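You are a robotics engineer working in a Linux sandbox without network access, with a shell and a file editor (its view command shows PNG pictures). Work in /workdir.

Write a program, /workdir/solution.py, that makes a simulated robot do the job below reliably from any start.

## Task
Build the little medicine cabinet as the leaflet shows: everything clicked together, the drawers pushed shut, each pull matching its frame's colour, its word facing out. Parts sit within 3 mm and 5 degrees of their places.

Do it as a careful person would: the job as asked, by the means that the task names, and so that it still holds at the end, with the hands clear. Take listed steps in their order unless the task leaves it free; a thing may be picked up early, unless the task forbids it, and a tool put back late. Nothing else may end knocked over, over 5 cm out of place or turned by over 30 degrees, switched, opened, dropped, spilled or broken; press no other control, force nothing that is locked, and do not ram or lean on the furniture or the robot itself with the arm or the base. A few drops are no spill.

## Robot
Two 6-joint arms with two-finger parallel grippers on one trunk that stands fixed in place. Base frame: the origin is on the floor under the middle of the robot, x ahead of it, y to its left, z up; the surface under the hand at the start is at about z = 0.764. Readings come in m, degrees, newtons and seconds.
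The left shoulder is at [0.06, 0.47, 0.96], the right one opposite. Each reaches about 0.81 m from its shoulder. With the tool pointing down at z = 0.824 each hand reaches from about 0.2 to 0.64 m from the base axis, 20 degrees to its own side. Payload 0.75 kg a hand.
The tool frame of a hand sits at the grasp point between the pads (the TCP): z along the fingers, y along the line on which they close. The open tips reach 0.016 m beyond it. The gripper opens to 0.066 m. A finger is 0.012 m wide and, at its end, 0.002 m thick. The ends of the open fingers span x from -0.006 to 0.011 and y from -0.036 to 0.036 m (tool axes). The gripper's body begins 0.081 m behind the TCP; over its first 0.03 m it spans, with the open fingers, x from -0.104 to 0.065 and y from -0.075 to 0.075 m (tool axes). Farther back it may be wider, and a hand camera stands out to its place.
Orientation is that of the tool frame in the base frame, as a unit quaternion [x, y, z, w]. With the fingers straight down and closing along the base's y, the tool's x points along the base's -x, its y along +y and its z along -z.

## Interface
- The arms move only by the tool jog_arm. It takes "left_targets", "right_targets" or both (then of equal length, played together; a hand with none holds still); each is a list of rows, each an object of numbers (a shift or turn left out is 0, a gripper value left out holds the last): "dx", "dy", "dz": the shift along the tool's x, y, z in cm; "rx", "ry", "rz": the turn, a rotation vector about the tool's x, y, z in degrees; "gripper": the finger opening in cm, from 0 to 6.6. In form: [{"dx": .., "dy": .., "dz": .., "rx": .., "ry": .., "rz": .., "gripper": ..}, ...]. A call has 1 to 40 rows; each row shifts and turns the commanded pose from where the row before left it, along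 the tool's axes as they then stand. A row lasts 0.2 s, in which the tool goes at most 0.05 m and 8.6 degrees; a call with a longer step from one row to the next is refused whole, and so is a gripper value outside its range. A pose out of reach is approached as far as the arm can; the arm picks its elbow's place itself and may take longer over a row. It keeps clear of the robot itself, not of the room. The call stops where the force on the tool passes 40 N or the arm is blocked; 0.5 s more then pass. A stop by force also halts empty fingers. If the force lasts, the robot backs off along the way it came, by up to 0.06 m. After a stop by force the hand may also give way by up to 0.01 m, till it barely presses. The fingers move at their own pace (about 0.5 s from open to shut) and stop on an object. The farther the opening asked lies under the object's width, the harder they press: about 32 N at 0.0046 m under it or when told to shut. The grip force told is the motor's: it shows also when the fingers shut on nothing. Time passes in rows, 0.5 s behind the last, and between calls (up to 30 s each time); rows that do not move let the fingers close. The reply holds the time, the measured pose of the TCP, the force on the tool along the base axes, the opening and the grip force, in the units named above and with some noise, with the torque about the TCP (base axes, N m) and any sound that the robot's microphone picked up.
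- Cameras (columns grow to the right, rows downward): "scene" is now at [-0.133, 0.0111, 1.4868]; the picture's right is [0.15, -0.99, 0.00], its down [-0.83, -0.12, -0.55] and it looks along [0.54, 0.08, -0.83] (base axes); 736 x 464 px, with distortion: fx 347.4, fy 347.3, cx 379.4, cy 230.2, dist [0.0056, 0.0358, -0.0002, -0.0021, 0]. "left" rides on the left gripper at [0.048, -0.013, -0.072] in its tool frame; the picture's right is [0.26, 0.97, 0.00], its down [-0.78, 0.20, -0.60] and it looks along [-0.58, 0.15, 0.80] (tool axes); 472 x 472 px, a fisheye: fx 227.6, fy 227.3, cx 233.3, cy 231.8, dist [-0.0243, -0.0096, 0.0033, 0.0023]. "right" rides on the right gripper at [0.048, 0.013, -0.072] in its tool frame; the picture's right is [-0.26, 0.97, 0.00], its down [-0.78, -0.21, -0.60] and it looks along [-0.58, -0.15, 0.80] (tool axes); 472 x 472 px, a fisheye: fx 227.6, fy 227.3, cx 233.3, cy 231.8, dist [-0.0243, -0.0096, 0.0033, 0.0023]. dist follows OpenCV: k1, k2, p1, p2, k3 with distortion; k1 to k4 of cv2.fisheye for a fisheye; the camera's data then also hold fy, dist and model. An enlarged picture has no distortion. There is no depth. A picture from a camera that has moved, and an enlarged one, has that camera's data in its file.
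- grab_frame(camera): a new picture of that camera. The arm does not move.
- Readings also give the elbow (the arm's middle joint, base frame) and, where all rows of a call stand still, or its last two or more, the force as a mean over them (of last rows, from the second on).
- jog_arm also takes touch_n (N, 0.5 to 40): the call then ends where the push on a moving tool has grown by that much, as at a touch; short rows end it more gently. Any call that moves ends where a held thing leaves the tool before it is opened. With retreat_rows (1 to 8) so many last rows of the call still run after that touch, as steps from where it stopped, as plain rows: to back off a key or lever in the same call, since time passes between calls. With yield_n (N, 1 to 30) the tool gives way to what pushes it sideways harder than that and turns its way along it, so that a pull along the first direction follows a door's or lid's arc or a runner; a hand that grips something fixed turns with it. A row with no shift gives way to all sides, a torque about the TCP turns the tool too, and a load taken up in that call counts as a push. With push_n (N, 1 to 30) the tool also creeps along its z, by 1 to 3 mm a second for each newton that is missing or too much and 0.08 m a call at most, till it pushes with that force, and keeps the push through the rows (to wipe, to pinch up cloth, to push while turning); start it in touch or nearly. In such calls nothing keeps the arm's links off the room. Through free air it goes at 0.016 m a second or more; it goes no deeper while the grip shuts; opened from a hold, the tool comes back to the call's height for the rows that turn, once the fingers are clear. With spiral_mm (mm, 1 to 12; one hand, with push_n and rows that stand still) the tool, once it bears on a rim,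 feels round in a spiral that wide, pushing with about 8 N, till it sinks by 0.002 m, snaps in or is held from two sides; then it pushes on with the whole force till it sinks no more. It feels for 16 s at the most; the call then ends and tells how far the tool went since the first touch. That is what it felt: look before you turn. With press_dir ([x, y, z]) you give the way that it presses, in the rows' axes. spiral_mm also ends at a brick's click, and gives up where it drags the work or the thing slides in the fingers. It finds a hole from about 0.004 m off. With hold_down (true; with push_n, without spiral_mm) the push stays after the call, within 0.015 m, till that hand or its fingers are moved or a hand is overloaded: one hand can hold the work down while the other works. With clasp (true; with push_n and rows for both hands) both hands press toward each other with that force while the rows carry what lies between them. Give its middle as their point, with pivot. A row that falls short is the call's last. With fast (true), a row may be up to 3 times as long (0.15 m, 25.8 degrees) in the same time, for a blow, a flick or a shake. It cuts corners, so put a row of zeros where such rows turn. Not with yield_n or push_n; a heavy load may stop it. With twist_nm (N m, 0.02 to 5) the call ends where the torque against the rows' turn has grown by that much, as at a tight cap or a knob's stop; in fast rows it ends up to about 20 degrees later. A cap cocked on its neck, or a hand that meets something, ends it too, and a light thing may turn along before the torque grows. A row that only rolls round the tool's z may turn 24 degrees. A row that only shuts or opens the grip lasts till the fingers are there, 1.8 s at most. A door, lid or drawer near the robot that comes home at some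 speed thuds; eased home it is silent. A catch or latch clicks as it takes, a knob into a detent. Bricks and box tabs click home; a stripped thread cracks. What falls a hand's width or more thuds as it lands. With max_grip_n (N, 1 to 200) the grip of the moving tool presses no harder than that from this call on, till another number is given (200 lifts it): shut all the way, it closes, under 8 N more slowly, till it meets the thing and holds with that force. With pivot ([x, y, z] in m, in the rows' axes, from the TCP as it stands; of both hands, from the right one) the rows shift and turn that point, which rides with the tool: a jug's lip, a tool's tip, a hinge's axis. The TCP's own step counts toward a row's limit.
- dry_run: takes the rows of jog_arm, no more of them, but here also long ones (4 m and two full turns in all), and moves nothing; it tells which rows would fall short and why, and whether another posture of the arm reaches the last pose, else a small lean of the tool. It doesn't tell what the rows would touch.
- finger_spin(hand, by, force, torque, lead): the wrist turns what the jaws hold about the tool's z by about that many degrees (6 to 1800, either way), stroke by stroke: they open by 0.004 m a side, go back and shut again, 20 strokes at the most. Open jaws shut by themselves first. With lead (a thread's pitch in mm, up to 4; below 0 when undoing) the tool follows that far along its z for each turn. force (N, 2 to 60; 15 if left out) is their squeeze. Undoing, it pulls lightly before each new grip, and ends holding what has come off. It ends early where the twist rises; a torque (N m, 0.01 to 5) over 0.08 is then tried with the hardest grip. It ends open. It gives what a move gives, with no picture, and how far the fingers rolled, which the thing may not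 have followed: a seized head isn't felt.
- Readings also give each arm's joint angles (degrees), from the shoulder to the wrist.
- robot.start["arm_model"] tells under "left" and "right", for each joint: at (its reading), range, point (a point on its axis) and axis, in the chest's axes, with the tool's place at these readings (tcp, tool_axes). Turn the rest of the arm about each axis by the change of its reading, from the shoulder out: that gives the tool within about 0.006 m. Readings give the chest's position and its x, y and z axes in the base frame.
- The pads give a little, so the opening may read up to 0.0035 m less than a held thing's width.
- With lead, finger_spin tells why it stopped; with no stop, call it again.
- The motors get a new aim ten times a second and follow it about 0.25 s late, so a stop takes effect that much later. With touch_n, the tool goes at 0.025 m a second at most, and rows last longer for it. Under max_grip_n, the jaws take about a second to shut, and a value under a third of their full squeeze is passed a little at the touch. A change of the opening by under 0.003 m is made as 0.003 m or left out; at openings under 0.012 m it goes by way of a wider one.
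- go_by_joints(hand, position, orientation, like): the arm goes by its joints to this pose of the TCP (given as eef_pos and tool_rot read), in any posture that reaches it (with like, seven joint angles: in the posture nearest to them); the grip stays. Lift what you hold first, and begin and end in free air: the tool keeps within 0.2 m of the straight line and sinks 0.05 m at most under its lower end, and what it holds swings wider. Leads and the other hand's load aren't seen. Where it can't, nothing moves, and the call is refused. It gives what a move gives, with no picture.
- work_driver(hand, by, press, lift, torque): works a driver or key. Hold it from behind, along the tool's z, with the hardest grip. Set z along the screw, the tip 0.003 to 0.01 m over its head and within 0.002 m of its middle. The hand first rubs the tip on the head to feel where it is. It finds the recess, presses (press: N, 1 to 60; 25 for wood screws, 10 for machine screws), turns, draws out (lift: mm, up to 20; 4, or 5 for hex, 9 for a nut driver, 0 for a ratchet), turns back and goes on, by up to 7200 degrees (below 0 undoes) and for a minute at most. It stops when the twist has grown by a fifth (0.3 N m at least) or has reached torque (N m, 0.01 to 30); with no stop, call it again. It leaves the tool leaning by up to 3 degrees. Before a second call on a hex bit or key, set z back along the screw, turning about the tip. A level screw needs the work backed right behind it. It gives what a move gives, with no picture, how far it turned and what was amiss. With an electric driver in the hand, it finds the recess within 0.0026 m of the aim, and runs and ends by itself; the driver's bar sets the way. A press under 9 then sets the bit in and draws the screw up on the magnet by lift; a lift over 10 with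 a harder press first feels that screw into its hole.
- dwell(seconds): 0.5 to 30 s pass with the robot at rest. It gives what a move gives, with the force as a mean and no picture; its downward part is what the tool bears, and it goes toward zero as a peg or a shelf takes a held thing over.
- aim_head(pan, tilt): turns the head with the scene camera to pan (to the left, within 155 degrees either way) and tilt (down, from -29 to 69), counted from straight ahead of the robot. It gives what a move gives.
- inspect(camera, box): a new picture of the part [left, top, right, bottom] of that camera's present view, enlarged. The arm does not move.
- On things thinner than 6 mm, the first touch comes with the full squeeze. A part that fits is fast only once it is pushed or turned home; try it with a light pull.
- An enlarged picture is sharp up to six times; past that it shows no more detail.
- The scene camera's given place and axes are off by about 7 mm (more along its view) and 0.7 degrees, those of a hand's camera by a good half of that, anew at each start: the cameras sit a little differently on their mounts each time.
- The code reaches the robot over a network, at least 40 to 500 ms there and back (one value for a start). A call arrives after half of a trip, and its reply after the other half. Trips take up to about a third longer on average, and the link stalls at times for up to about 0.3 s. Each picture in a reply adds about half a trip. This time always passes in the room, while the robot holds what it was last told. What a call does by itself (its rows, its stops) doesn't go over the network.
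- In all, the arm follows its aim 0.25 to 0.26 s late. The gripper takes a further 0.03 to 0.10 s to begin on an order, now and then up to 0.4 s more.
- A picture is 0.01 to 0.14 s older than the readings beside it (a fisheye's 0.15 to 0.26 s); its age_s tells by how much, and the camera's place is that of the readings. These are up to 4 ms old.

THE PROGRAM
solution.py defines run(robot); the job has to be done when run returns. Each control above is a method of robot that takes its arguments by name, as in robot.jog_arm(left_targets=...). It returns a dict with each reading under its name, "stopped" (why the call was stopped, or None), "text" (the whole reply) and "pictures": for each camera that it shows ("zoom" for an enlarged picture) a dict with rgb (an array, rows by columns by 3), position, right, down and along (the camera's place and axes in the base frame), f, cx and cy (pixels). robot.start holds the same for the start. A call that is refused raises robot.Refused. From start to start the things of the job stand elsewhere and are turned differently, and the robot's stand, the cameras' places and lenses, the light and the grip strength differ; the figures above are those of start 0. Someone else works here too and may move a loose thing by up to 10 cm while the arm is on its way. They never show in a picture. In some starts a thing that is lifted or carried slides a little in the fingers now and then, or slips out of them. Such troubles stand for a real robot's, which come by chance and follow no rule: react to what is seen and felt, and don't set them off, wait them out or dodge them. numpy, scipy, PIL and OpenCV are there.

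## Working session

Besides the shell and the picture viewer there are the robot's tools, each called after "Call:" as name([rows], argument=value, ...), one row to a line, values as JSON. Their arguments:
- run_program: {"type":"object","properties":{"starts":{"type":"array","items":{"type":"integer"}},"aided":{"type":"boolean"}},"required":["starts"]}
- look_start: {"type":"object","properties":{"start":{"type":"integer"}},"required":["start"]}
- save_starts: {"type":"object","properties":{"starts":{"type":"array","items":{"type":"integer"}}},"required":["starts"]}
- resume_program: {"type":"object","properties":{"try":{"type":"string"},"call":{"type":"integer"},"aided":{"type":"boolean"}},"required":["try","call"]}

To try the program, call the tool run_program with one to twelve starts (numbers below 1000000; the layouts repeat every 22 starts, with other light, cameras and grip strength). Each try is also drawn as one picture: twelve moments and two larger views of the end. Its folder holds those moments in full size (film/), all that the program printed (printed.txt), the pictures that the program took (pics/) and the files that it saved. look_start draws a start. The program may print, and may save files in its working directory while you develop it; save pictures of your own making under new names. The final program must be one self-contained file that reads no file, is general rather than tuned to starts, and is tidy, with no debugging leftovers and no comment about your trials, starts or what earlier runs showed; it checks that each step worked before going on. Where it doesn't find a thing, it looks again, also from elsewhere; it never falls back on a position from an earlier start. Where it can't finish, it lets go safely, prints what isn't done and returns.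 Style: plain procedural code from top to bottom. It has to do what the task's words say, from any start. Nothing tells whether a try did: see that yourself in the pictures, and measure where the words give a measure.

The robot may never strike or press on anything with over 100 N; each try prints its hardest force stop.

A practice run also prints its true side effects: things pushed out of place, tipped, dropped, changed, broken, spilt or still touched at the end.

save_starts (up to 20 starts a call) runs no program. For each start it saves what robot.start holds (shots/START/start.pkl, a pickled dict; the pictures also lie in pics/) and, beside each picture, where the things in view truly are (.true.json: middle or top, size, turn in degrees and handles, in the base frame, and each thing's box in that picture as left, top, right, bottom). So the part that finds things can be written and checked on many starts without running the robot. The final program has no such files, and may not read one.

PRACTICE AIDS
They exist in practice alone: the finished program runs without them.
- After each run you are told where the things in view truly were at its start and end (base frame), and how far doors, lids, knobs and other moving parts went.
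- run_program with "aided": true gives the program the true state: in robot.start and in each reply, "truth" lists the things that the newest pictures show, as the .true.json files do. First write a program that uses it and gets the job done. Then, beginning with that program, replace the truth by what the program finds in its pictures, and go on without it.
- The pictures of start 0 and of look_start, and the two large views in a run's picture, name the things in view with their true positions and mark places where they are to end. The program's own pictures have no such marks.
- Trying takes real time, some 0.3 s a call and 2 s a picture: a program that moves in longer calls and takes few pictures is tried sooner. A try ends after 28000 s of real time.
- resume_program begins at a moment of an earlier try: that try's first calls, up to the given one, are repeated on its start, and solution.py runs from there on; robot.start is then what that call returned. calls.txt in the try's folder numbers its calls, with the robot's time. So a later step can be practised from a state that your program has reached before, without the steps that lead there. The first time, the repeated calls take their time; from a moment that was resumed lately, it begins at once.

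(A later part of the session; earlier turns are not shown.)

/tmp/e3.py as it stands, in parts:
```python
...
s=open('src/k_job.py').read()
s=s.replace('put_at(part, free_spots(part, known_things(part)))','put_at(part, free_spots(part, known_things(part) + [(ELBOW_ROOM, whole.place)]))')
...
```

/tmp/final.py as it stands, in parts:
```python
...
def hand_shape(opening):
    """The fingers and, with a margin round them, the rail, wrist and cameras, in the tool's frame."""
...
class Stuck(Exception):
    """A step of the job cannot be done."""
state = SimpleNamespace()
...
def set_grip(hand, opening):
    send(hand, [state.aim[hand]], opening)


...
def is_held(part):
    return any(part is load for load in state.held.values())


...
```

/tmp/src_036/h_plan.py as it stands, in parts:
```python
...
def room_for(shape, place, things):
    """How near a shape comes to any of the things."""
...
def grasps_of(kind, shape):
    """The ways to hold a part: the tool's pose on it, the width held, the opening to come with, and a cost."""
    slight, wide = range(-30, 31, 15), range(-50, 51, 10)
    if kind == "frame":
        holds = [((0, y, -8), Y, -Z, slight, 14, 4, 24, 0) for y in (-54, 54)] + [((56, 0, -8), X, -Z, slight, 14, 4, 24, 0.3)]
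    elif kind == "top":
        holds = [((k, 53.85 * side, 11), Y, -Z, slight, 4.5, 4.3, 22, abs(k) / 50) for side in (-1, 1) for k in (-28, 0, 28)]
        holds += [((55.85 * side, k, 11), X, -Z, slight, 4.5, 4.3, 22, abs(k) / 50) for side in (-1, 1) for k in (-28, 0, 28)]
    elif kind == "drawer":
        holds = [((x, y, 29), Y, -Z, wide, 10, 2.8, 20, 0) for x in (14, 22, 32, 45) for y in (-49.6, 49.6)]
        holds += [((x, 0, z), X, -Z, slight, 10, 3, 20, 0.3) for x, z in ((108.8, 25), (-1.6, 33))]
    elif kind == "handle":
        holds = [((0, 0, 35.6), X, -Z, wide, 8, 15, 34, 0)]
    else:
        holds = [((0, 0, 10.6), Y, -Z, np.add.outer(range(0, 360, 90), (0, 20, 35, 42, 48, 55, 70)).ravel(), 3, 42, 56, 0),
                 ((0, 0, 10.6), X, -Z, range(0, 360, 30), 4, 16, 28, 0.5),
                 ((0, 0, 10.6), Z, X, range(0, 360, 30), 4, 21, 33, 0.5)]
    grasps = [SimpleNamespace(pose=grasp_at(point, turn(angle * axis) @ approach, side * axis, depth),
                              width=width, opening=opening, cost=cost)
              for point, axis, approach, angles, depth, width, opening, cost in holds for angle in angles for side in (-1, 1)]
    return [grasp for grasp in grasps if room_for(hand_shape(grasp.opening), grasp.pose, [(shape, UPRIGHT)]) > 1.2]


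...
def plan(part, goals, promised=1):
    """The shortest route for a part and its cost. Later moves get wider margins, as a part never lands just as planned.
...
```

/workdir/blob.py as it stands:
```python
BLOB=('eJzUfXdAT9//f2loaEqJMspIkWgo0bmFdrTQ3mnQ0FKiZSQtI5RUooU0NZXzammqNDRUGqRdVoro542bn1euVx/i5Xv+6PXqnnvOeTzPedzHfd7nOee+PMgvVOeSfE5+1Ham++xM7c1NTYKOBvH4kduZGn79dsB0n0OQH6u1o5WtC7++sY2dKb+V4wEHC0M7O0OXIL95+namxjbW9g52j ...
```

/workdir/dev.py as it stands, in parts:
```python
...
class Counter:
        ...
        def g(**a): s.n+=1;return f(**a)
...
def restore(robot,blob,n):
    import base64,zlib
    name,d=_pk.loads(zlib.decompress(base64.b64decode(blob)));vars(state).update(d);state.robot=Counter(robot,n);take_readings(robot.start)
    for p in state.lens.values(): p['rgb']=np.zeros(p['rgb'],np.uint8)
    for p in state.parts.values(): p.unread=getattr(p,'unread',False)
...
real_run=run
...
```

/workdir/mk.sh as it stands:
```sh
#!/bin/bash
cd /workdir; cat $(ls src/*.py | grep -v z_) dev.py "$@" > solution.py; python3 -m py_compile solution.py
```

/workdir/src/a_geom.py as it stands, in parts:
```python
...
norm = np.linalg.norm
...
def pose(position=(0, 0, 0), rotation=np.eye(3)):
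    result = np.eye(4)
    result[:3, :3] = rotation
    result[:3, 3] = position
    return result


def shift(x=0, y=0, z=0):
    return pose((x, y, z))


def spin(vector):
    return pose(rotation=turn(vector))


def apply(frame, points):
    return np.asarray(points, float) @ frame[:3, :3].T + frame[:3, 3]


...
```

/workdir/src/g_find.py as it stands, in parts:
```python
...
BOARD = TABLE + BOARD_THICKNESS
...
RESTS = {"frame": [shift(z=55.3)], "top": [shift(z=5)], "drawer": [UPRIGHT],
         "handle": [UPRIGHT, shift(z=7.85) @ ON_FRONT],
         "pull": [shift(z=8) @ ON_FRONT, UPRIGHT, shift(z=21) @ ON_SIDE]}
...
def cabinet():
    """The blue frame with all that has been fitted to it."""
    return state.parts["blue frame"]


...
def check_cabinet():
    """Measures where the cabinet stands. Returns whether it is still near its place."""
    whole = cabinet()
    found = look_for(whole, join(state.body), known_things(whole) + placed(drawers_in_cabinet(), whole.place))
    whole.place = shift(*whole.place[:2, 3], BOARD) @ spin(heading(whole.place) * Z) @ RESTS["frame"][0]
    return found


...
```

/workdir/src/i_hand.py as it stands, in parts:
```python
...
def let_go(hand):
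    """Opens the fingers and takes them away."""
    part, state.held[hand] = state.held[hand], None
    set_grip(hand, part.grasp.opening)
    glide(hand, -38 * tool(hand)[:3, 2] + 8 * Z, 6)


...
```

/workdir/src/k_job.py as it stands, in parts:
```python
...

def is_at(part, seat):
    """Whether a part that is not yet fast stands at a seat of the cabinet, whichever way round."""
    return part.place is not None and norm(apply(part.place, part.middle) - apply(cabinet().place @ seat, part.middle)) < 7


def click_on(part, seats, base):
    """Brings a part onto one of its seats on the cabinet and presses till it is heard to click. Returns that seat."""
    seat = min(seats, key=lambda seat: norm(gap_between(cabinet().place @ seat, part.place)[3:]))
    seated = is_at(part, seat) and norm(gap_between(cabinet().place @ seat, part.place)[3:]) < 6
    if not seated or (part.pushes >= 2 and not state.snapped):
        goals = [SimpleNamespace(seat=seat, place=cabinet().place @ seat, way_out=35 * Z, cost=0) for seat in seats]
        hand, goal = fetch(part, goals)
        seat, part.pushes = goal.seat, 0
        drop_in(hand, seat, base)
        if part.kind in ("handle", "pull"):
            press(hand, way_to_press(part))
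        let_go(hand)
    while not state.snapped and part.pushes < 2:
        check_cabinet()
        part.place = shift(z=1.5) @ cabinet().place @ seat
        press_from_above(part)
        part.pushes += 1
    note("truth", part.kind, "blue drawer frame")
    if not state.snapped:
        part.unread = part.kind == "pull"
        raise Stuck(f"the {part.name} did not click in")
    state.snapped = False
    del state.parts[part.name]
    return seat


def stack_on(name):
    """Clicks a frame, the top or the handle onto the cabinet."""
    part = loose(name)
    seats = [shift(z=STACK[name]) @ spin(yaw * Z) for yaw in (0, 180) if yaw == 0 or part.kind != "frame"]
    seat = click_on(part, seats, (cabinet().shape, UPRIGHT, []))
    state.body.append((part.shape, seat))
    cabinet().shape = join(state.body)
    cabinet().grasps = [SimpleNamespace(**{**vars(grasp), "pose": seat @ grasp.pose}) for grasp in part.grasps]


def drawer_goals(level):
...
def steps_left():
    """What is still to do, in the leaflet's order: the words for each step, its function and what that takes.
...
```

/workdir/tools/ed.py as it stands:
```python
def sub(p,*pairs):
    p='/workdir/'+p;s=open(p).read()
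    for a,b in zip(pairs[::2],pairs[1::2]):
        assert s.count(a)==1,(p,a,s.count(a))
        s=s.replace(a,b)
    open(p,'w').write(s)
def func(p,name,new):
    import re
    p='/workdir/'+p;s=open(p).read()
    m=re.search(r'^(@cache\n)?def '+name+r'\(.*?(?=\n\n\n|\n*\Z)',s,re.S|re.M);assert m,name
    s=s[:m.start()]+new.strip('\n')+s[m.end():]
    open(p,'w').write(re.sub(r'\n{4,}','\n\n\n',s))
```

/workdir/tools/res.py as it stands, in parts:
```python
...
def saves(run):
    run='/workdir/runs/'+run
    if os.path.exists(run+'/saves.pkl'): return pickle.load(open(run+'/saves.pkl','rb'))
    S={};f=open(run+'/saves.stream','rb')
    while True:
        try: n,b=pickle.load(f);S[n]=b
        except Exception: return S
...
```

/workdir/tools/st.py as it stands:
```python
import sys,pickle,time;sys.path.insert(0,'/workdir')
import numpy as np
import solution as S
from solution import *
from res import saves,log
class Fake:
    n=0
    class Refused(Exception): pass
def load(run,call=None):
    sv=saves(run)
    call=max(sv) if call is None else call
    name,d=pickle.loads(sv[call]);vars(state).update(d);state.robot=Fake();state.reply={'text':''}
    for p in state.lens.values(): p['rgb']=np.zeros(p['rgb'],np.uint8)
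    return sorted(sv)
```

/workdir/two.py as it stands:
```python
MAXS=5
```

Call:
resume_program(try="036_start49", call=537, aided=true)

```text
start 49: the program ran to its end; ended at 1371 s after 152 calls; force stops 0; side effects: none; picture: runs/038_start49/film.png
truly, at the start (base frame, m): blue drawer frame middle [0.445, 0.22, 0.801], turned -90.0 degrees; small drawer middle [0.341, 0.515, 0.794], turned -90.0 degrees; small drawer middle [0.34, 0.37, 0.794], turned -90.0 degrees; small drawer middle [0.291, 0.043, 0.794], turned 176.0 degrees; green drawer frame middle [0.505, 0.37, 0.8], turned -90.0 degrees; yellow drawer frame middle [0.505, 0.515, 0.8], turned -90.0 degrees; cabinet top middle [0.505, 0.07, 0.783], turned -90.0 degrees; carrying handle middle [0.54, -0.07, 0.794], turned -90.0 degrees; blue drawer pull middle [0.411, 0.062, 0.781], turned 1.0 degrees; green drawer pull middle [0.41, 0.02, 0.781], turned -4.0 degrees; yellow drawer pull middle [0.404, -0.071, 0.781], turned 116.0 degrees; medicine cabinet kit board middle [0.415, 0.22, 0.768], turned -90.0 degrees; medicine cabinet leaflet middle [0.706, 0.23, 0.897], turned -90.0 degrees
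truly, at the end (base frame, m): blue drawer frame middle [0.504, 0.281, 0.801], turned -89.0 degrees; small drawer middle [0.341, 0.515, 0.794], turned -90.0 degrees; small drawer middle [0.469, 0.281, 0.853], turned -89.0 degrees; small drawer middle [0.489, 0.281, 0.803], turned -89.0 degrees; green drawer frame middle [0.504, 0.281, 0.852], turned -89.0 degrees; yellow drawer frame middle [0.504, 0.281, 0.902], turned -89.0 degrees; cabinet top middle [0.504, 0.281, 0.935], turned -89.0 degrees; carrying handle middle [0.504, 0.281, 0.954], turned -89.0 degrees; blue drawer pull middle [0.432, 0.28, 0.797], turned -88.0 degrees; green drawer pull middle [0.411, 0.28, 0.848], turned 92.0 degrees; yellow drawer pull middle [0.405, -0.071, 0.781], turned 116.0 degrees; yellow t-shirt middle [0.376, -0.428, 0.775], its own corners (two of the hem, then the upper outer ends) [[0.486, -0.4, 0.777], [0.485, -0.475, 0.772], [0.406, -0.494, 0.773], [0.406, -0.364, 0.775]], the middle of its top edge [0.488, -0.423, 0.773], 29% lying open; right tool box catch middle [0.638, -0.427, 0.896], turned to 0.0 degrees (shut 0.0, open 100.0); medicine cabinet kit board middle [0.416, 0.22, 0.768], turned -90.0 degrees
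truly, parts that move: right tool box catch turns from 0 (shut) to 100 (open) degrees: 0 at the start, 0 to 0 on the way, 0 at the end
 line 2046, in run | line 2101, in note | <run_path>.Enough: enough |  ['the green pull did not click in', 'no hand reaches the third drawer to push it shut', 'no way is found to take the green pull to its place']
```

```bash
cd /workdir; grep -v -E "line up|\. at |\. there|\. press|~scene|~right|~left|sight|errors|travel|true small|true green drawer frame" runs/038_start49/log.txt | cut -c1-150 | head -70
```

```text
  . drawer 1 1.0 4.28
  . drawer 0 0.93 3.94
     true blue drawer frame [0.465, 0.216, 0.801] -85.0 0
== refreshed call 540 t=0
  . step click the green pull on
  . fingertip left 1.02 [-46  15 108  22  48  14] [ 0.33  0.09 -0.94]
  . touched [ 0.03 -0.7   0.68] [-2.8  2.5  6.9]
  . fingertip left 1.02 [-46  16 108  22  48  14] [ 0.33  0.09 -0.94]
  . touched [ 0.37 -0.37  1.69] [-4.8  3.  10.3]
     true blue drawer frame [0.491, 0.236, 0.801] -74.0 0
     true blue drawer pull [0.409, 0.212, 0.797] -73.0 0
     true green drawer pull [0.402, 0.211, 0.848] 106.0 0
Starting the step again: the green pull did not click in
!! TROUBLE the green pull did not click in call 593
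  . drawer 1 0.99 21.34
  . drawer 0 0.94 14.6
     true blue drawer frame [0.491, 0.236, 0.801] -74.0 0
  . lost scene []
  . faces [18.1 37.9 26.1  6. ]
== refreshed call 599 t=0
  . step push the drawer in the green frame shut
  . fingertip None inf None None
  . fingertip None inf None None
  . fingertip None inf None None
Starting the step again: no hand reaches the third drawer to push it shut
!! TROUBLE no hand reaches the third drawer to push it shut call 599
  . drawer 1 0.91 21.5
  . drawer 0 0.93 14.74
     true blue drawer frame [0.491, 0.236, 0.801] -74.0 0
== refreshed call 602 t=0
  . step push the drawer in the blue frame shut
  . fingertip left 2.55 [ -60   38  107   69   66 -141] [ 0.75  0.43 -0.5 ]
  . pushed [ 0.98 -1.3  -0.32] [-3.9  3.5  2.7]
  . drawer 1 0.93 21.51
  . drawer 0 0.81 0.92
     true blue drawer frame [0.494, 0.236, 0.801] -74.0 0
== refreshed call 615 t=0
  . step click the green pull on
  . plan blue frame 1 3.5 0.42 2 [('left', [503, 217, 974], [-27, 28, 65, -1, 86, 47]), ('left', [511, 262, 974], [-22, 25, 69, -1, 84, 68])]
  . gap 14.9
  . grip [ 0.98 -0.01  0.7  -0.51 -0.09  0.07]
  . drawer 1 0.55 22.2
  . drawer 0 0.8 0.63
     true blue drawer frame [0.504, 0.281, 0.801] -89.0 0
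  . lost scene ['green pull']
  . filled green pull 0.0 0.97624415
  . filled green pull 0.0 0.8862135
  . filled green pull 0.0 0.9003636
  . filled green pull 0.0 0.1551004
  . lost left ['green pull']
  . filled green pull 0.9 0.8854797
  . lost right []
  . lost left []
  . lost right []
  . lost left []
  . lost left []
  . lost scene []
== refreshed call 663 t=0
  . step push the drawer in the green frame shut
Starting the step again: no way is found to take the green pull to its place
!! TROUBLE no way is found to take the green pull to its place call 663
  . drawer 1 0.57 22.06
  . drawer 0 0.81 0.74
     true blue drawer frame [0.504, 0.281, 0.801] -89.0 0
  . lost scene []
  . lost left []
  . lost right []
  . lost left []
  . lost right []
  . lost left []
```

```bash
cd /workdir; python3 - <<'EOF'
import sys; sys.path.insert(0,'tools')
from ed import sub, func
func('src/k_job.py','is_at','''
def is_at(part, seat):
    """Whether a part that is not yet fast stands at a seat of the cabinet, whichever way round."""
    if part.place is None or is_held(part):
        return False
    miss = apply(part.place, part.middle) - apply(cabinet().place @ seat, part.middle)
    return norm(miss) < (16 if part.kind == "pull" else 5)
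''')
sub('src/k_job.py','''        let_go(hand)
    while not state.snapped and part.pushes < 2:
''','''        let_go(hand)
        if part.kind == "pull" and not state.snapped:
            check_cabinet()
            part.place, part.unread = cabinet().place @ seat, True
            raise Stuck(f"the {part.name} did not click in and may be the wrong way round")
    while not state.snapped and part.pushes < 2:
''','''        part.unread = part.kind == "pull"
        raise Stuck(f"the {part.name} did not click in")''','''        raise Stuck(f"the {part.name} did not click in")''')
EOF
cat > e15.py <<'EOF'

def main(robot):
    global begin
    restore(robot,*BLOB);begin=lambda robot:None
    state.parts['green pull'].unread=True
    real_run(Counter(robot));state.summary='left: %s'%[s[0] for s in steps_left()]
MAXS=3
EOF
./mk.sh blob.py e15.py
```

```text
(no output)
```

Call:
resume_program(try="036_start49", call=537, aided=true)

```text
start 49: the program ran to its end; ended at 1307 s after 127 calls; force stops 0; side effects: none; picture: runs/039_start49/film.png
truly, at the start (base frame, m): blue drawer frame middle [0.445, 0.22, 0.801], turned -90.0 degrees; small drawer middle [0.341, 0.515, 0.794], turned -90.0 degrees; small drawer middle [0.34, 0.37, 0.794], turned -90.0 degrees; small drawer middle [0.291, 0.043, 0.794], turned 176.0 degrees; green drawer frame middle [0.505, 0.37, 0.8], turned -90.0 degrees; yellow drawer frame middle [0.505, 0.515, 0.8], turned -90.0 degrees; cabinet top middle [0.505, 0.07, 0.783], turned -90.0 degrees; carrying handle middle [0.54, -0.07, 0.794], turned -90.0 degrees; blue drawer pull middle [0.411, 0.062, 0.781], turned 1.0 degrees; green drawer pull middle [0.41, 0.02, 0.781], turned -4.0 degrees; yellow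 drawer pull middle [0.404, -0.071, 0.781], turned 116.0 degrees; medicine cabinet kit board middle [0.415, 0.22, 0.768], turned -90.0 degrees; medicine cabinet leaflet middle [0.706, 0.23, 0.897], turned -90.0 degrees
truly, at the end (base frame, m): blue drawer frame middle [0.466, 0.216, 0.801], turned -85.0 degrees; small drawer middle [0.452, 0.215, 0.904], turned -85.0 degrees; small drawer middle [0.448, 0.215, 0.853], turned -85.0 degrees; small drawer middle [0.449, 0.215, 0.803], turned -84.0 degrees; green drawer frame middle [0.466, 0.216, 0.852], turned -84.0 degrees; yellow drawer frame middle [0.466, 0.216, 0.902], turned -85.0 degrees; cabinet top middle [0.466, 0.216, 0.935], turned -85.0 degrees; carrying handle middle [0.466, 0.216, 0.954], turned -85.0 degrees; blue drawer pull middle [0.392, 0.21, 0.797], turned -83.0 degrees; green drawer pull middle [0.391, 0.21, 0.847], turned -84.0 degrees; yellow drawer pull middle [0.404, -0.071, 0.781], turned 116.0 degrees; yellow t-shirt middle [0.376, -0.428, 0.775], its own corners (two of the hem, then the upper outer ends) [[0.486, -0.4, 0.777], [0.485, -0.475, 0.772], [0.406, -0.494, 0.773], [0.406, -0.364, 0.775]], the middle of its top edge [0.488, -0.423, 0.773], 29% lying open; right tool box catch middle [0.638, -0.427, 0.896], turned to 0.0 degrees (shut 0.0, open 100.0); medicine cabinet kit board middle [0.415, 0.22, 0.768], turned -90.0 degrees
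truly, parts that move: right tool box catch turns from 0 (shut) to 100 (open) degrees: 0 at the start, 0 to 0 on the way, 0 at the end
 line 2052, in run | line 2107, in note | <run_path>.Enough: enough |  []
```

```bash
cd /workdir; grep -v -E "line up|\. at |\. there|\. press|~scene|~right|~left|sight|errors|travel|true small|true green drawer frame" runs/039_start49/log.txt | cut -c1-150 | head -60
```

```text
  . drawer 1 0.99 4.28
  . drawer 0 0.92 3.93
     true blue drawer frame [0.465, 0.216, 0.801] -85.0 0
  . lost scene []
  . faces [15.8 35.6 25.   5. ]
== refreshed call 541 t=0
  . step click the green pull on
  . plan green pull 2 7 2.42 57 [('left', [396, 193, 860], [-45, 16, 111, 23, 44, -68]), ('left', [318, -34, 797], [-69, 53, 56, 18, 74, -104]), ('lef
  . faces [ 6.3 28.8 39.2 16.9]
  . gap 41.5
  . grip [-0.21  0.06  0.12  0.79  0.39  0.38]
== set down call 558 t=0
  . plan green pull 1 3.5 1.16 14 [('left', [321, -33, 794], [-54, 52, 59, -25, 71, 106]), ('left', [396, 193, 858], [-45, 15, 112, 22, 41, -65])]
  . faces [46.9 85.  99.3 80.6]
  . gap 41.3
  . grip [-0.13 -0.2  -0.03 -0.33  0.02  0.13]
  . watch right 2.25 [314 -20 868] [62 34 76  0 60 -2]
  . relative [-4.23 -0.97 30.18 -0.09  0.82  0.47] ['right', 'scene', 'left']
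  . relative [ 0.57 -2.56 13.95 -0.96  0.25 -0.71] ['right', 'scene', 'left']
     true blue drawer frame [0.465, 0.216, 0.801] -85.0 0
     true green drawer pull [0.391, 0.207, 0.861] -85.0 1
  . lowered [-0.83  0.43 -5.19 -0.29  1.17 -0.37] [-1.4  0.9  1.3]
  . relative [-0.14  0.28  3.4  -0.7   1.4  -1.  ] ['right', 'scene', 'left']
     true blue drawer frame [0.465, 0.216, 0.801] -85.0 0
     true green drawer pull [0.389, 0.21, 0.85] -85.0 1
  ! call 597 heard: snap
     true blue drawer frame [0.465, 0.216, 0.801] -85.0 0
     true blue drawer pull [0.39, 0.21, 0.797] -84.0 0
     true green drawer pull [0.389, 0.21, 0.847] -85.0 0
  . drawer 1 0.97 4.67
  . drawer 0 0.98 3.86
     true blue drawer frame [0.465, 0.216, 0.801] -85.0 0
== refreshed call 605 t=0
  . step put a drawer into the yellow frame
  . plan first drawer 1 3.5 1.83 110 [('left', [322, 549, 808], [21, 6, 137, -1, 36, 23]), ('left', [375, 242, 916], [-34, 8, 107, -1, 64, -37])]
  . plan first drawer 1 3.5 1.83 110 [('left', [322, 549, 808], [21, 6, 137, -1, 36, 23]), ('left', [375, 242, 916], [-34, 8, 107, -1, 64, -37])]
  . gap 1.9
  . grip [ 0.06 -0.27  0.35 -0.59 -0.11 -0.12]
  . watch right 1.76 [282   6 885] [ 66  35  71   2  65 -13]
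  . relative [-122.66   -0.54    0.99    1.     -0.73    0.48] ['right', 'scene']
  . relative [-116.68    0.64   -1.15    0.49   -0.07   -0.11] ['right', 'scene']
     true blue drawer frame [0.465, 0.216, 0.801] -85.0 0
  . miss [-0.48  1.86 -1.22  0.17  0.08  0.01]
  . miss [ 0.67 -0.28 -0.6   0.28  0.07 -0.1 ]
  . relative [-103.45    1.12   -0.63    0.35    0.61   -0.49] ['right', 'scene']
     true blue drawer frame [0.465, 0.216, 0.801] -85.0 0
  . relative [-76.87   0.23  -1.29   0.04  -0.09   0.42] ['right', 'scene', 'left']
     true blue drawer frame [0.465, 0.216, 0.801] -85.0 0
  . relative [-54.2   -0.86   0.22   0.13   0.61   0.36] ['right', 'scene', 'left']
     true blue drawer frame [0.465, 0.216, 0.801] -85.0 0
  . drawer 2 0.91 54.11
  . drawer 1 0.6 4.05
  . drawer 0 0.77 3.05
     true blue drawer frame [0.465, 0.216, 0.801] -85.0 0
== refreshed call 651 t=0
  . step push the drawer in the yellow frame shut
  . fingertip left 2.18 [-58  12 117  63  54 -24] [ 0.74  0.2  -0.64]
  . pushed [ 0.58 -0.66 -0.89] [-5.   3.8  1. ]
  . drawer 2 0.81 0.73
  . drawer 1 0.96 4.78
```

```bash
cd /workdir; python3 - <<'EOF'
import sys; sys.path.insert(0,'tools')
from ed import sub, func
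sub('src/h_plan.py','''        holds = [((0, 0, 35.6), X, -Z, wide, 8, 15, 34, 0)]
''','''        holds = [((0, 0, 35.6), X, -Z, wide, 8, 15, 34, 0)]
        holds += [((0, y, 9), Y, -Z, np.outer((-1, 1), (42, 48, 55, 62, 70)).ravel(), 4, 15.7, 30, 2) for y in (-28, 28)]
''')
sub('src/k_job.py','''    cabinet().grasps = [SimpleNamespace(**{**vars(grasp), "pose": seat @ grasp.pose}) for grasp in part.grasps]
''','''    cabinet().grasps = [SimpleNamespace(**{**vars(grasp), "pose": seat @ grasp.pose}) for grasp in part.grasps
                        if room_for(hand_shape(grasp.opening), seat @ grasp.pose, state.body) > 1.2]
''')
EOF
cat > e16.py <<'EOF'

MAXT=30
def main(robot):
    global follow
    seed=int(robot.start['pictures']['scene']['rgb'].sum())%1000;rng=np.random.default_rng(seed)
    todo={k:int(rng.integers(n)) for k,n in DROPS.items()}
    plain=follow
    def dropping(hand,path,opening=None,free=True):
        part=state.held[hand];path=list(path)
        if part is not None and len(path)>=12 and free and todo.get(part.kind,-1)>=0 and sys._getframe(1).f_code.co_name=='travel':
            todo[part.kind]-=1
            if todo[part.kind]<0:
                k=int(rng.integers(2,len(path)));plain(hand,path[:k]);print('  DROP',part.name,k,len(path),part.place[:3,3])
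                set_grip(hand,part.grasp.opening);set_grip(hand,0)
                raise Stuck('dropped')
        plain(hand,path,opening,free)
    import sys
    follow=dropping
    real_run(Counter(robot));state.summary='left: %s'%[s[0] for s in steps_left()]
EOF
echo "DROPS={'frame':2,'top':1,'drawer':3,'pull':5}" > two.py; python3 tools/res.py; ./mk.sh blob.py e16.py two.py; python3 - <<'EOF'
import sys;sys.path.insert(0,'tools');sys.path.insert(0,'.')
from st import *
import time
print(load('runs/036_start47',None)[:6])
sv=sorted(saves('runs/036_start47'))
for c in sv:
    load('runs/036_start47',c)
    if 'top' not in state.parts: break
p=state.parts['handle'];p.grasps=grasps_of('handle',p.shape)
print(len(p.grasps),[ (g.pose[:3,2].round(2).tolist()) for g in p.grasps if g.cost>1][::2][:8])
for x,y,yaw in((500,-40,0),(450,60,60),(400,80,150),(480,380,250),(520,20,310)):
    p.place=shift(x,y,BOARD)@spin(yaw*Z)@RESTS['handle'][1]
    seats=[shift(z=102.5)@spin(a*Z) for a in(0,180)]
    t=time.time();c,r=plan(p,[SimpleNamespace(seat=s,place=cabinet().place@s,way_out=35*Z,cost=0) for s in seats]);print(c,r and len(r),round(time.time()-t,1))
EOF
```

```text
Traceback (most recent call last):
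  File "<stdin>", line 4, in <module>
  File "/workdir/tools/st.py", line 10, in load
    sv=saves(run)
  File "/workdir/tools/res.py", line 6, in saves
    S={};f=open(run+'/saves.stream','rb')
           ~~~~^^^^^^^^^^^^^^^^^^^^^^^^^^
FileNotFoundError: [Errno 2] No such file or directory: '/workdir/runs/runs/036_start47/saves.stream'
```

```bash
cd /workdir; sed -n 1,12p tools/res.py | cut -c1-160; python3 - <<'EOF' 2>&1 | cut -c1-200
import sys;sys.path.insert(0,'tools');sys.path.insert(0,'.')
from st import *
import time
sv=load('036_start47',None)
for c in sv:
    load('036_start47',c)
    if 'top' not in state.parts: break
p=state.parts['handle'];p.grasps=grasps_of('handle',p.shape)
print(len(p.grasps),[ (g.pose[:3,2].round(2).tolist()) for g in p.grasps if g.cost>1][::2][:8])
for x,y,yaw in((500,-40,0),(450,60,60),(400,80,150),(520,400,250),(520,20,310)):
    p.place=shift(x,y,BOARD)@spin(yaw*Z)@RESTS['handle'][1]
    seats=[shift(z=102.5)@spin(a*Z) for a in(0,180)]
    t=time.time();c,r=plan(p,[SimpleNamespace(seat=s,place=cabinet().place@s,way_out=35*Z,cost=0) for s in seats]);print(c,r and len(r),round(time.time()-t,1))
EOF
```

```text
"python3 tools/res.py RUN_startN call -> writes blob.py for resume; no args: none"
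import sys,glob,pickle,zlib,base64,os
def saves(run):
    run='/workdir/runs/'+run
    if os.path.exists(run+'/saves.pkl'): return pickle.load(open(run+'/saves.pkl','rb'))
    S={};f=open(run+'/saves.stream','rb')
    while True:
        try: n,b=pickle.load(f);S[n]=b
        except Exception: return S
class Log:
    def __init__(s,run):
        run=run if '/' in run else '/workdir/runs/'+run
42 [[0.82, 0.0, -0.57], [0.88, 0.0, -0.47], [0.94, 0.0, -0.34], [-0.88, 0.0, -0.47], [-0.94, 0.0, -0.34], [0.82, 0.0, -0.57], [0.88, 0.0, -0.47], [0.94, 0.0, -0.34]]
inf None 1.9
inf None 1.9
inf None 0.9
inf None 1.8
inf None 1.9
```

```bash
cd /workdir; python3 - <<'EOF'
import sys; sys.path.insert(0,'tools')
from ed import sub, func
sub('src/h_plan.py','''        holds += [((0, y, 9), Y, -Z, np.outer((-1, 1), (42, 48, 55, 62, 70)).ravel(), 4, 15.7, 30, 2) for y in (-28, 28)]
''','')
sub('src/k_job.py','''for grasp in part.grasps
                        if room_for(hand_shape(grasp.opening), seat @ grasp.pose, state.body) > 1.2]
''','''for grasp in part.grasps]
''')
EOF
./mk.sh blob.py e16.py two.py; cp -r src /tmp/src_040
```

```text
(no output)
```

Call:
run_program(starts=[56,57,58,59,60,61], aided=true)

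```text
start 56: the program ran to its end; ended at 461 s after 255 calls; force stops 0; side effects: none; picture: runs/040_start56/film.png
truly, at the start (base frame, m): blue drawer frame middle [0.445, 0.22, 0.801], turned -90.0 degrees; small drawer middle [0.341, 0.515, 0.794], turned -90.0 degrees; small drawer middle [0.34, 0.37, 0.794], turned -90.0 degrees; small drawer middle [0.329, 0.038, 0.794], turned 176.0 degrees; green drawer frame middle [0.505, 0.37, 0.8], turned -90.0 degrees; yellow drawer frame middle [0.505, 0.515, 0.8], turned -90.0 degrees; cabinet top middle [0.505, 0.07, 0.783], turned -90.0 degrees; carrying handle middle [0.54, -0.07, 0.794], turned -90.0 degrees; blue drawer pull middle [0.428, -0.025, 0.781], turned -4.0 degrees; green drawer pull middle [0.421, -0.07, 0.781], turned 38.0 degrees; yellow drawer pull middle [0.31, -0.111, 0.781], turned -23.0 degrees; medicine cabinet kit board middle [0.415, 0.22, 0.768], turned -90.0 degrees; medicine cabinet leaflet middle [0.705, 0.22, 0.897], turned -90.0 degrees
truly, at the end (base frame, m): blue drawer frame middle [0.445, 0.22, 0.801], turned -90.0 degrees; small drawer middle [0.341, 0.515, 0.794], turned -90.0 degrees; small drawer middle [0.34, 0.37, 0.794], turned -90.0 degrees; small drawer middle [0.329, 0.038, 0.794], turned 176.0 degrees; green drawer frame middle [0.445, 0.219, 0.853], turned -90.0 degrees; yellow drawer frame middle [0.505, 0.515, 0.8], turned -90.0 degrees; cabinet top middle [0.505, 0.07, 0.783], turned -90.0 degrees; carrying handle middle [0.54, -0.07, 0.794], turned -90.0 degrees; blue drawer pull middle [0.428, -0.025, 0.781], turned -4.0 degrees; green drawer pull middle [0.421, -0.07, 0.781], turned 38.0 degrees; yellow drawer pull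 middle [0.31, -0.111, 0.781], turned -23.0 degrees; yellow t-shirt middle [0.376, -0.428, 0.775], its own corners (two of the hem, then the upper outer ends) [[0.486, -0.4, 0.777], [0.485, -0.475, 0.772], [0.406, -0.494, 0.773], [0.406, -0.364, 0.775]], the middle of its top edge [0.488, -0.423, 0.773], 29% lying open; right tool box catch middle [0.638, -0.427, 0.896], turned to 0.0 degrees (shut 0.0, open 100.0); medicine cabinet kit board middle [0.415, 0.22, 0.768], turned -90.0 degrees
truly, parts that move: right tool box catch turns from 0 (shut) to 100 (open) degrees: 0 at the start, 0 to 0 on the way, 0 at the end
left: ['click the green frame on', 'click the yellow frame on', 'click the top on', 'click the handle on', 'put a drawer into the blue frame', 'click the blue pull on', 'put a drawer into the green frame', 'click the green pull on', 'put a drawer into the yellow frame', 'click the yellow pull on'] ['the green frame is not where it was', 'dropped', 'the blue frame is not found']

start 57: the program ran to its end; ended at 1124 s after 598 calls; force stops 0; side effects: pd pull0 on the floor; picture: runs/040_start57/film.png
truly, at the start (base frame, m): blue drawer frame middle [0.437, 0.217, 0.801], turned -90.0 degrees; small drawer middle [0.332, 0.512, 0.794], turned -90.0 degrees; small drawer middle [0.332, 0.367, 0.794], turned -90.0 degrees; small drawer middle [0.332, 0.067, 0.794], turned -90.0 degrees; green drawer frame middle [0.497, 0.367, 0.8], turned -90.0 degrees; yellow drawer frame middle [0.497, 0.512, 0.8], turned -90.0 degrees; cabinet top middle [0.497, 0.067, 0.783], turned -90.0 degrees; carrying handle middle [0.532, -0.073, 0.794], turned -90.0 degrees; blue drawer pull middle [0.267, -0.033, 0.781], turned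 -38.0 degrees; green drawer pull middle [0.413, -0.115, 0.781], turned 140.0 degrees; yellow drawer pull middle [0.349, -0.096, 0.781], turned 77.0 degrees; medicine cabinet kit board middle [0.407, 0.217, 0.768], turned -90.0 degrees
truly, at the end (base frame, m): blue drawer frame middle [0.455, 0.215, 0.801], turned -90.0 degrees; small drawer middle [0.332, 0.512, 0.794], turned -90.0 degrees; small drawer middle [0.332, 0.367, 0.794], turned -90.0 degrees; small drawer middle [0.441, 0.214, 0.803], turned -90.0 degrees; green drawer frame middle [0.455, 0.215, 0.852], turned -90.0 degrees; yellow drawer frame middle [0.455, 0.215, 0.902], turned -90.0 degrees; cabinet top middle [0.455, 0.215, 0.935], turned -90.0 degrees; carrying handle middle [0.455, 0.215, 0.954], turned -90.0 degrees; green drawer pull middle [0.413, -0.115, 0.781], turned 140.0 degrees; yellow drawer pull middle [0.349, -0.096, 0.781], turned 77.0 degrees; yellow t-shirt middle [0.376, -0.428, 0.775], its own corners (two of the hem, then the upper outer ends) [[0.486, -0.4, 0.777], [0.485, -0.475, 0.772], [0.406, -0.494, 0.773], [0.406, -0.364, 0.775]], the middle of its top edge [0.488, -0.423, 0.773], 29% lying open; right tool box catch middle [0.638, -0.427, 0.896], turned to 0.0 degrees (shut 0.0, open 100.0); medicine cabinet kit board middle [0.407, 0.217, 0.768], turned -90.0 degrees
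truly, parts that move: right tool box catch turns from 0 (shut) to 100 (open) degrees: 0 at the start, 0 to 0 on the way, 0 at the end
left: ['click the blue pull on', 'put a drawer into the green frame', 'click the green pull on', 'put a drawer into the yellow frame', 'click the yellow pull on'] ['dropped', 'the blue pull is not found']

start 58: the program ran to its end; ended at 1494 s after 758 calls; force stops 0; side effects: none; picture: runs/040_start58/film.png
truly, at the start (base frame, m): blue drawer frame middle [0.445, 0.12, 0.801], turned -90.0 degrees; small drawer middle [0.34, 0.415, 0.794], turned -90.0 degrees; small drawer middle [0.34, 0.27, 0.794], turned -90.0 degrees; small drawer middle [0.34, -0.03, 0.794], turned -90.0 degrees; green drawer frame middle [0.505, 0.27, 0.8], turned -90.0 degrees; yellow drawer frame middle [0.505, 0.415, 0.8], turned -90.0 degrees; cabinet top middle [0.505, -0.03, 0.783], turned -90.0 degrees; carrying handle middle [0.54, -0.17, 0.794], turned -90.0 degrees; blue drawer pull middle [0.267, -0.125, 0.781], turned 62.0 degrees; green drawer pull middle [0.491, -0.138, 0.781], turned -123.0 degrees; yellow drawer pull middle [0.503, -0.201, 0.781], turned -91.0 degrees; medicine cabinet kit board middle [0.415, 0.12, 0.768], turned -90.0 degrees; medicine cabinet leaflet middle [0.704, 0.122, 0.897], turned -90.0 degrees
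truly, at the end (base frame, m): blue drawer frame middle [0.447, 0.128, 0.801], turned -86.0 degrees; small drawer middle [0.433, 0.128, 0.904], turned -86.0 degrees; small drawer middle [0.433, 0.128, 0.853], turned -86.0 degrees; small drawer middle [0.433, 0.128, 0.803], turned -86.0 degrees; green drawer frame middle [0.447, 0.128, 0.852], turned -86.0 degrees; yellow drawer frame middle [0.447, 0.128, 0.902], turned -86.0 degrees; cabinet top middle [0.447, 0.128, 0.935], turned -86.0 degrees; carrying handle middle [0.447, 0.128, 0.954], turned -87.0 degrees; blue drawer pull middle [0.375, 0.124, 0.797], turned -86.0 degrees; green drawer pull middle [0.375, 0.124, 0.847], turned -86.0 degrees; yellow drawer pull middle [0.375, 0.124, 0.897], turned -85.0 degrees; yellow t-shirt middle [0.377, -0.527, 0.775], its own corners (two of the hem, then the upper outer ends) [[0.486, -0.5, 0.777], [0.485, -0.575, 0.772], [0.406, -0.594, 0.773], [0.406, -0.464, 0.775]], the middle of its top edge [0.488, -0.523, 0.773], 29% lying open; right tool box catch middle [0.638, -0.527, 0.896], turned to 0.0 degrees (shut 0.0, open 100.0)
truly, parts that move: right tool box catch turns from 0 (shut) to 100 (open) degrees: 0 at the start, 0 to 0 on the way, 0 at the end
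left: [] ['dropped', 'the blue pull is not where it was']

start 59: the program ran to its end; ended at 629 s after 360 calls; force stops 0; side effects: none; picture: runs/040_start59/film.png
truly, at the start (base frame, m): blue drawer frame middle [0.445, 0.12, 0.801], turned -90.0 degrees; small drawer middle [0.34, 0.415, 0.794], turned -90.0 degrees; small drawer middle [0.34, 0.27, 0.794], turned -90.0 degrees; small drawer middle [0.34, -0.03, 0.794], turned -90.0 degrees; green drawer frame middle [0.505, 0.27, 0.8], turned -90.0 degrees; yellow drawer frame middle [0.505, 0.415, 0.8], turned -90.0 degrees; cabinet top middle [0.504, -0.053, 0.783], turned -86.0 degrees; carrying handle middle [0.54, -0.17, 0.794], turned -90.0 degrees; blue drawer pull middle [0.395, -0.138, 0.781], turned 119.0 degrees; green drawer pull middle [0.49, -0.168, 0.781], turned 23.0 degrees; yellow drawer pull middle [0.371, -0.224, 0.781], turned 140.0 degrees; medicine cabinet kit board middle [0.415, 0.12, 0.768], turned -90.0 degrees; medicine cabinet leaflet middle [0.706, 0.136, 0.897], turned -92.0 degrees
truly, at the end (base frame, m): blue drawer frame middle [0.441, 0.114, 0.801], turned -93.0 degrees; small drawer middle [0.34, 0.415, 0.794], turned -90.0 degrees; small drawer middle [0.34, 0.27, 0.794], turned -90.0 degrees; small drawer middle [0.34, -0.03, 0.794], turned -90.0 degrees; green drawer frame middle [0.441, 0.114, 0.852], turned -93.0 degrees; yellow drawer frame middle [0.441, 0.114, 0.902], turned -93.0 degrees; cabinet top middle [0.451, 0.089, 0.94], turned -94.0 degrees; carrying handle middle [0.54, -0.17, 0.794], turned -90.0 degrees; blue drawer pull middle [0.395, -0.138, 0.781], turned 119.0 degrees; green drawer pull middle [0.49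, -0.168, 0.781], turned 23.0 degrees; yellow drawer pull middle [0.371, -0.224, 0.781], turned 140.0 degrees; yellow t-shirt middle [0.376, -0.528, 0.775], its own corners (two of the hem, then the upper outer ends) [[0.486, -0.5, 0.777], [0.485, -0.575, 0.772], [0.406, -0.594, 0.773], [0.406, -0.464, 0.775]], the middle of its top edge [0.488, -0.523, 0.773], 29% lying open; right tool box catch middle [0.638, -0.527, 0.896], turned to 0.0 degrees (shut 0.0, open 100.0)
truly, parts that move: right tool box catch turns from 0 (shut) to 100 (open) degrees: 0 at the start, 0 to 0 on the way, 0 at the end
left: ['click the top on', 'click the handle on', 'put a drawer into the blue frame', 'click the blue pull on', 'put a drawer into the green frame', 'click the green pull on', 'put a drawer into the yellow frame', 'click the yellow pull on'] ['dropped', 'the top is not found']

start 60: the program ran to its end; ended at 1576 s after 789 calls; force stops 0; side effects: none; picture: runs/040_start60/film.png
truly, at the start (base frame, m): blue drawer frame middle [0.445, 0.22, 0.801], turned -90.0 degrees; small drawer middle [0.34, 0.515, 0.794], turned -90.0 degrees; small drawer middle [0.34, 0.37, 0.794], turned -90.0 degrees; small drawer middle [0.357, 0.075, 0.794], turned -94.0 degrees; green drawer frame middle [0.505, 0.37, 0.8], turned -90.0 degrees; yellow drawer frame middle [0.505, 0.515, 0.8], turned -90.0 degrees; cabinet top middle [0.505, 0.07, 0.783], turned -90.0 degrees; carrying handle middle [0.54, -0.07, 0.794], turned -90.0 degrees; blue drawer pull middle [0.277, -0.058, 0.781], turned -157.0 degrees; green drawer pull middle [0.502, -0.057, 0.781], turned -66.0 degrees; yellow drawer pull middle [0.358, -0.088, 0.781], turned 102.0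 degrees; yellow t-shirt middle [0.377, -0.427, 0.775], its own corners (two of the hem, then the upper outer ends) [[0.486, -0.4, 0.777], [0.485, -0.475, 0.772], [0.406, -0.494, 0.773], [0.406, -0.364, 0.775]], the middle of its top edge [0.488, -0.423, 0.773], 29% lying open; right tool box catch middle [0.638, -0.427, 0.896], turned to 0.0 degrees (shut 0.0, open 100.0); medicine cabinet kit board middle [0.415, 0.22, 0.768], turned -90.0 degrees; tool box lid middle [0.75, -0.537, 0.93], turned to -0.0 degrees (shut 0.0, open 105.0); tool box middle [0.75, -0.54, 0.825], turned -180.0 degrees
truly, at the end (base frame, m): blue drawer frame middle [0.458, 0.23, 0.801], turned -84.0 degrees; small drawer middle [0.443, 0.229, 0.904], turned -84.0 degrees; small drawer middle [0.444, 0.229, 0.853], turned -84.0 degrees; small drawer middle [0.444, 0.229, 0.803], turned -84.0 degrees; green drawer frame middle [0.458, 0.23, 0.852], turned -84.0 degrees; yellow drawer frame middle [0.458, 0.23, 0.902], turned -84.0 degrees; cabinet top middle [0.458, 0.23, 0.935], turned 96.0 degrees; carrying handle middle [0.458, 0.23, 0.954], turned -85.0 degrees; blue drawer pull middle [0.386, 0.223, 0.797], turned -84.0 degrees; green drawer pull middle [0.386, 0.223, 0.847], turned -82.0 degrees; yellow drawer pull middle [0.386, 0.223, 0.897], turned -84.0 degrees; yellow t-shirt middle [0.377, -0.427, 0.775], its own corners (two of the hem, then the upper outer ends) [[0.486, -0.4, 0.777], [0.485, -0.475, 0.772], [0.406, -0.494, 0.773], [0.406, -0.364, 0.775]], the middle of its top edge [0.488, -0.423, 0.773], 29% lying open; right tool box catch middle [0.638, -0.427, 0.896], turned to 0.0 degrees (shut 0.0, open 100.0); medicine cabinet kit board middle [0.415, 0.22, 0.768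], turned -90.0 degrees
truly, parts that move: right tool box catch turns from 0 (shut) to 100 (open) degrees: 0 at the start, 0 to 0 on the way, 0 at the end; tool box lid turns from 0 (shut) to 105 (open) degrees: -0 at the start, -0 to -0 on the way, -0 at the end
left: [] ['dropped']

start 61: the program ran to its end; ended at 328 s after 191 calls; force stops 0; side effects: none; picture: runs/040_start61/film.png
truly, at the start (base frame, m): blue drawer frame middle [0.445, 0.22, 0.801], turned -90.0 degrees; small drawer middle [0.341, 0.515, 0.794], turned -90.0 degrees; small drawer middle [0.34, 0.37, 0.794], turned -90.0 degrees; small drawer middle [0.34, 0.07, 0.794], turned -90.0 degrees; green drawer frame middle [0.505, 0.37, 0.8], turned -90.0 degrees; yellow drawer frame middle [0.505, 0.515, 0.8], turned -90.0 degrees; cabinet top middle [0.505, 0.07, 0.783], turned -90.0 degrees; carrying handle middle [0.54, -0.07, 0.794], turned -90.0 degrees; blue drawer pull middle [0.464, -0.054, 0.781], turned 123.0 degrees; green drawer pull middle [0.445, -0.12, 0.781], turned 22.0 degrees; yellow drawer pull middle [0.306, -0.032, 0.781], turned 52.0 degrees; medicine cabinet kit board middle [0.415, 0.22, 0.768], turned -90.0 degrees; medicine cabinet leaflet middle [0.705, 0.22, 0.897], turned -90.0 degrees
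truly, at the end (base frame, m): blue drawer frame middle [0.445, 0.222, 0.801], turned -90.0 degrees; small drawer middle [0.341, 0.515, 0.794], turned -90.0 degrees; small drawer middle [0.34, 0.37, 0.794], turned -90.0 degrees; small drawer middle [0.34, 0.07, 0.794], turned -90.0 degrees; green drawer frame middle [0.445, 0.222, 0.852], turned -90.0 degrees; yellow drawer frame middle [0.445, 0.222, 0.902], turned -89.0 degrees; cabinet top middle [0.516, 0.079, 0.783], turned -150.0 degrees; carrying handle middle [0.54, -0.07, 0.794], turned -90.0 degrees; blue drawer pull middle [0.464, -0.054, 0.781], turned 123.0 degrees; green drawer pull middle [0.445, -0.12, 0.781], turned 22.0 degrees; yellow drawer pull middle [0.306, -0.032, 0.781], turned 52.0 degrees; yellow t-shirt middle [0.376, -0.428, 0.775], its own corners (two of the hem, then the upper outer ends) [[0.486, -0.4, 0.777], [0.485, -0.475, 0.772], [0.406, -0.494, 0.773], [0.406, -0.364, 0.775]], the middle of its top edge [0.488, -0.423, 0.773], 29% lying open; right tool box catch middle [0.638, -0.427, 0.896], turned to 0.0 degrees (shut 0.0, open 100.0); medicine cabinet kit board middle [0.415, 0.22, 0.768], turned -90.0 degrees
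truly, parts that move: right tool box catch turns from 0 (shut) to 100 (open) degrees: 0 at the start, 0 to 0 on the way, 0 at the end
left: ['click the top on', 'click the handle on', 'put a drawer into the blue frame', 'click the blue pull on', 'put a drawer into the green frame', 'click the green pull on', 'put a drawer into the yellow frame', 'click the yellow pull on'] ['dropped', 'the left arm finds no clear way']
```

```bash
cd /workdir; for s in 56 57 58 59 60 61; do echo "--- $s"; grep -h -E "DROP|TROUBLE|Not done|is built" runs/040_start$s/log.txt | grep -v "TROUBLE dropped" | sed 's/ call [0-9]*//' | uniq -c | cut -c1-130; done
```

```text
--- 56
      1 !! TROUBLE the green frame is not where it was
      1   DROP green frame 12 13 [440.21 220.86 904.83]
      6 !! TROUBLE the blue frame is not found
      1 Not done: click the green frame on; click the yellow frame on; click the top on; click the handle on; put a drawer into th
--- 57
      1   DROP yellow frame 19 21 [436.33 220.67 964.91]
      1   DROP top 3 28 [485.46  82.51 882.39]
      1   DROP first drawer 4 24 [252.94 134.61 874.5 ]
      1   DROP blue pull 6 38 [231.61  80.8  885.34]
      7 !! TROUBLE the blue pull is not found
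      1 Not done: click the blue pull on; put a drawer into the green frame; click the green pull on; put a drawer into the yellow
--- 58
      1   DROP green frame 7 13 [472.65 194.17 915.18]
      1   DROP top 18 23 [421.38  87.58 981.2 ]
      1 !! TROUBLE the blue pull is not where it was
      1   DROP third drawer 6 16 [249.73 299.05 872.58]
      1   DROP green pull 16 17 [347.56 -77.42 807.81]
      1 The cabinet is built and its drawers are shut.
--- 59
      1   DROP green frame 5 13 [487.49 234.46 916.4 ]
      1   DROP top 15 20 [450.78  99.44 981.56]
      7 !! TROUBLE the top is not found
      1 Not done: click the top on; click the handle on; put a drawer into the blue frame; click the blue pull on; put a drawer in
--- 60
      1   DROP yellow frame 9 21 [477.3  430.36 967.85]
      1   DROP top 21 40 [367.56 187.65 986.64]
      1   DROP third drawer 3 16 [250.78 399.36 862.  ]
      1   DROP yellow pull 2 15 [344.03 -93.35 822.07]
      1 The cabinet is built and its drawers are shut.
--- 61
      1   DROP green frame 4 13 [492.58 357.67 913.25]
      1   DROP top 4 30 [493.89  93.77 903.14]
      7 !! TROUBLE the left arm finds no clear way
      1 Not done: click the top on; click the handle on; put a drawer into the blue frame; click the blue pull on; put a drawer in
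```

```bash
cd /workdir; grep -A30 "DROP top" runs/040_start61/log.txt | grep -v -E "\. there|\. at " | cut -c1-260 | head -26; grep -h "== refreshed" runs/040_start56/log.txt runs/040_start59/log.txt runs/040_start61/log.txt | tr '\n' ' ' | sed 's/== refreshed call//g; s/t=0//g'; grep -h "TROUBLE dropped" runs/040_start5[69]/log.txt
```

```text
  DROP top 4 30 [493.89  93.77 903.14]
  ! call 164 heard: thud
Starting the step again: dropped
!! TROUBLE dropped call 165
  . travel left 19 0.0 False
  ~scene blue/green/yellow #158 0.91 [ 0.   0.  -1.2  0.2  0.   0. ]
  ~scene white #159 0.32 [13.4 18.6  9.3  6.7 -3.2  7. ]
  . lost scene ['top']
  ~scene white #160 0.53 [ 1.3  7.4  0.1 -0.1 -0.2  1. ]
  ~scene white #161 0.90 [-2.8 -1.8  0.2  0.3 -0.1  1.1]
  . filled top 0.9 0.97968936
== refreshed call 173 t=0
  . step click the top on
  . plan top 1 3.5 0.75 34 [('left', [493, 39, 800], [-49, 61, 38, 14, 72, -52]), ('left', [445, 173, 951], [-42, 21, 82, 12, 67, -44])]
  . travel left 32 0.0 False
  ~left blue/red/white #162 0.95 [-3.2 -1.7  2.8 -0.   0.3 -0. ]
  . errors left [  1.19   0.19  -0.38  -1.85  -2.53  -0.01 -12.55   5.18   0.26] shift [ 0.3   0.53  0.31 -0.01 -0.07  0.01]
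  ~left white #163 0.99 [ 0.2 -0.6  0.1  0.1  0.3 -0.2]
  . gap 2.7
 38   47   38   58   101   148   192   220   248   276   304   332   360   38   59   109   153   173  !! TROUBLE dropped call 59
!! TROUBLE dropped call 50
!! TROUBLE dropped call 160
```

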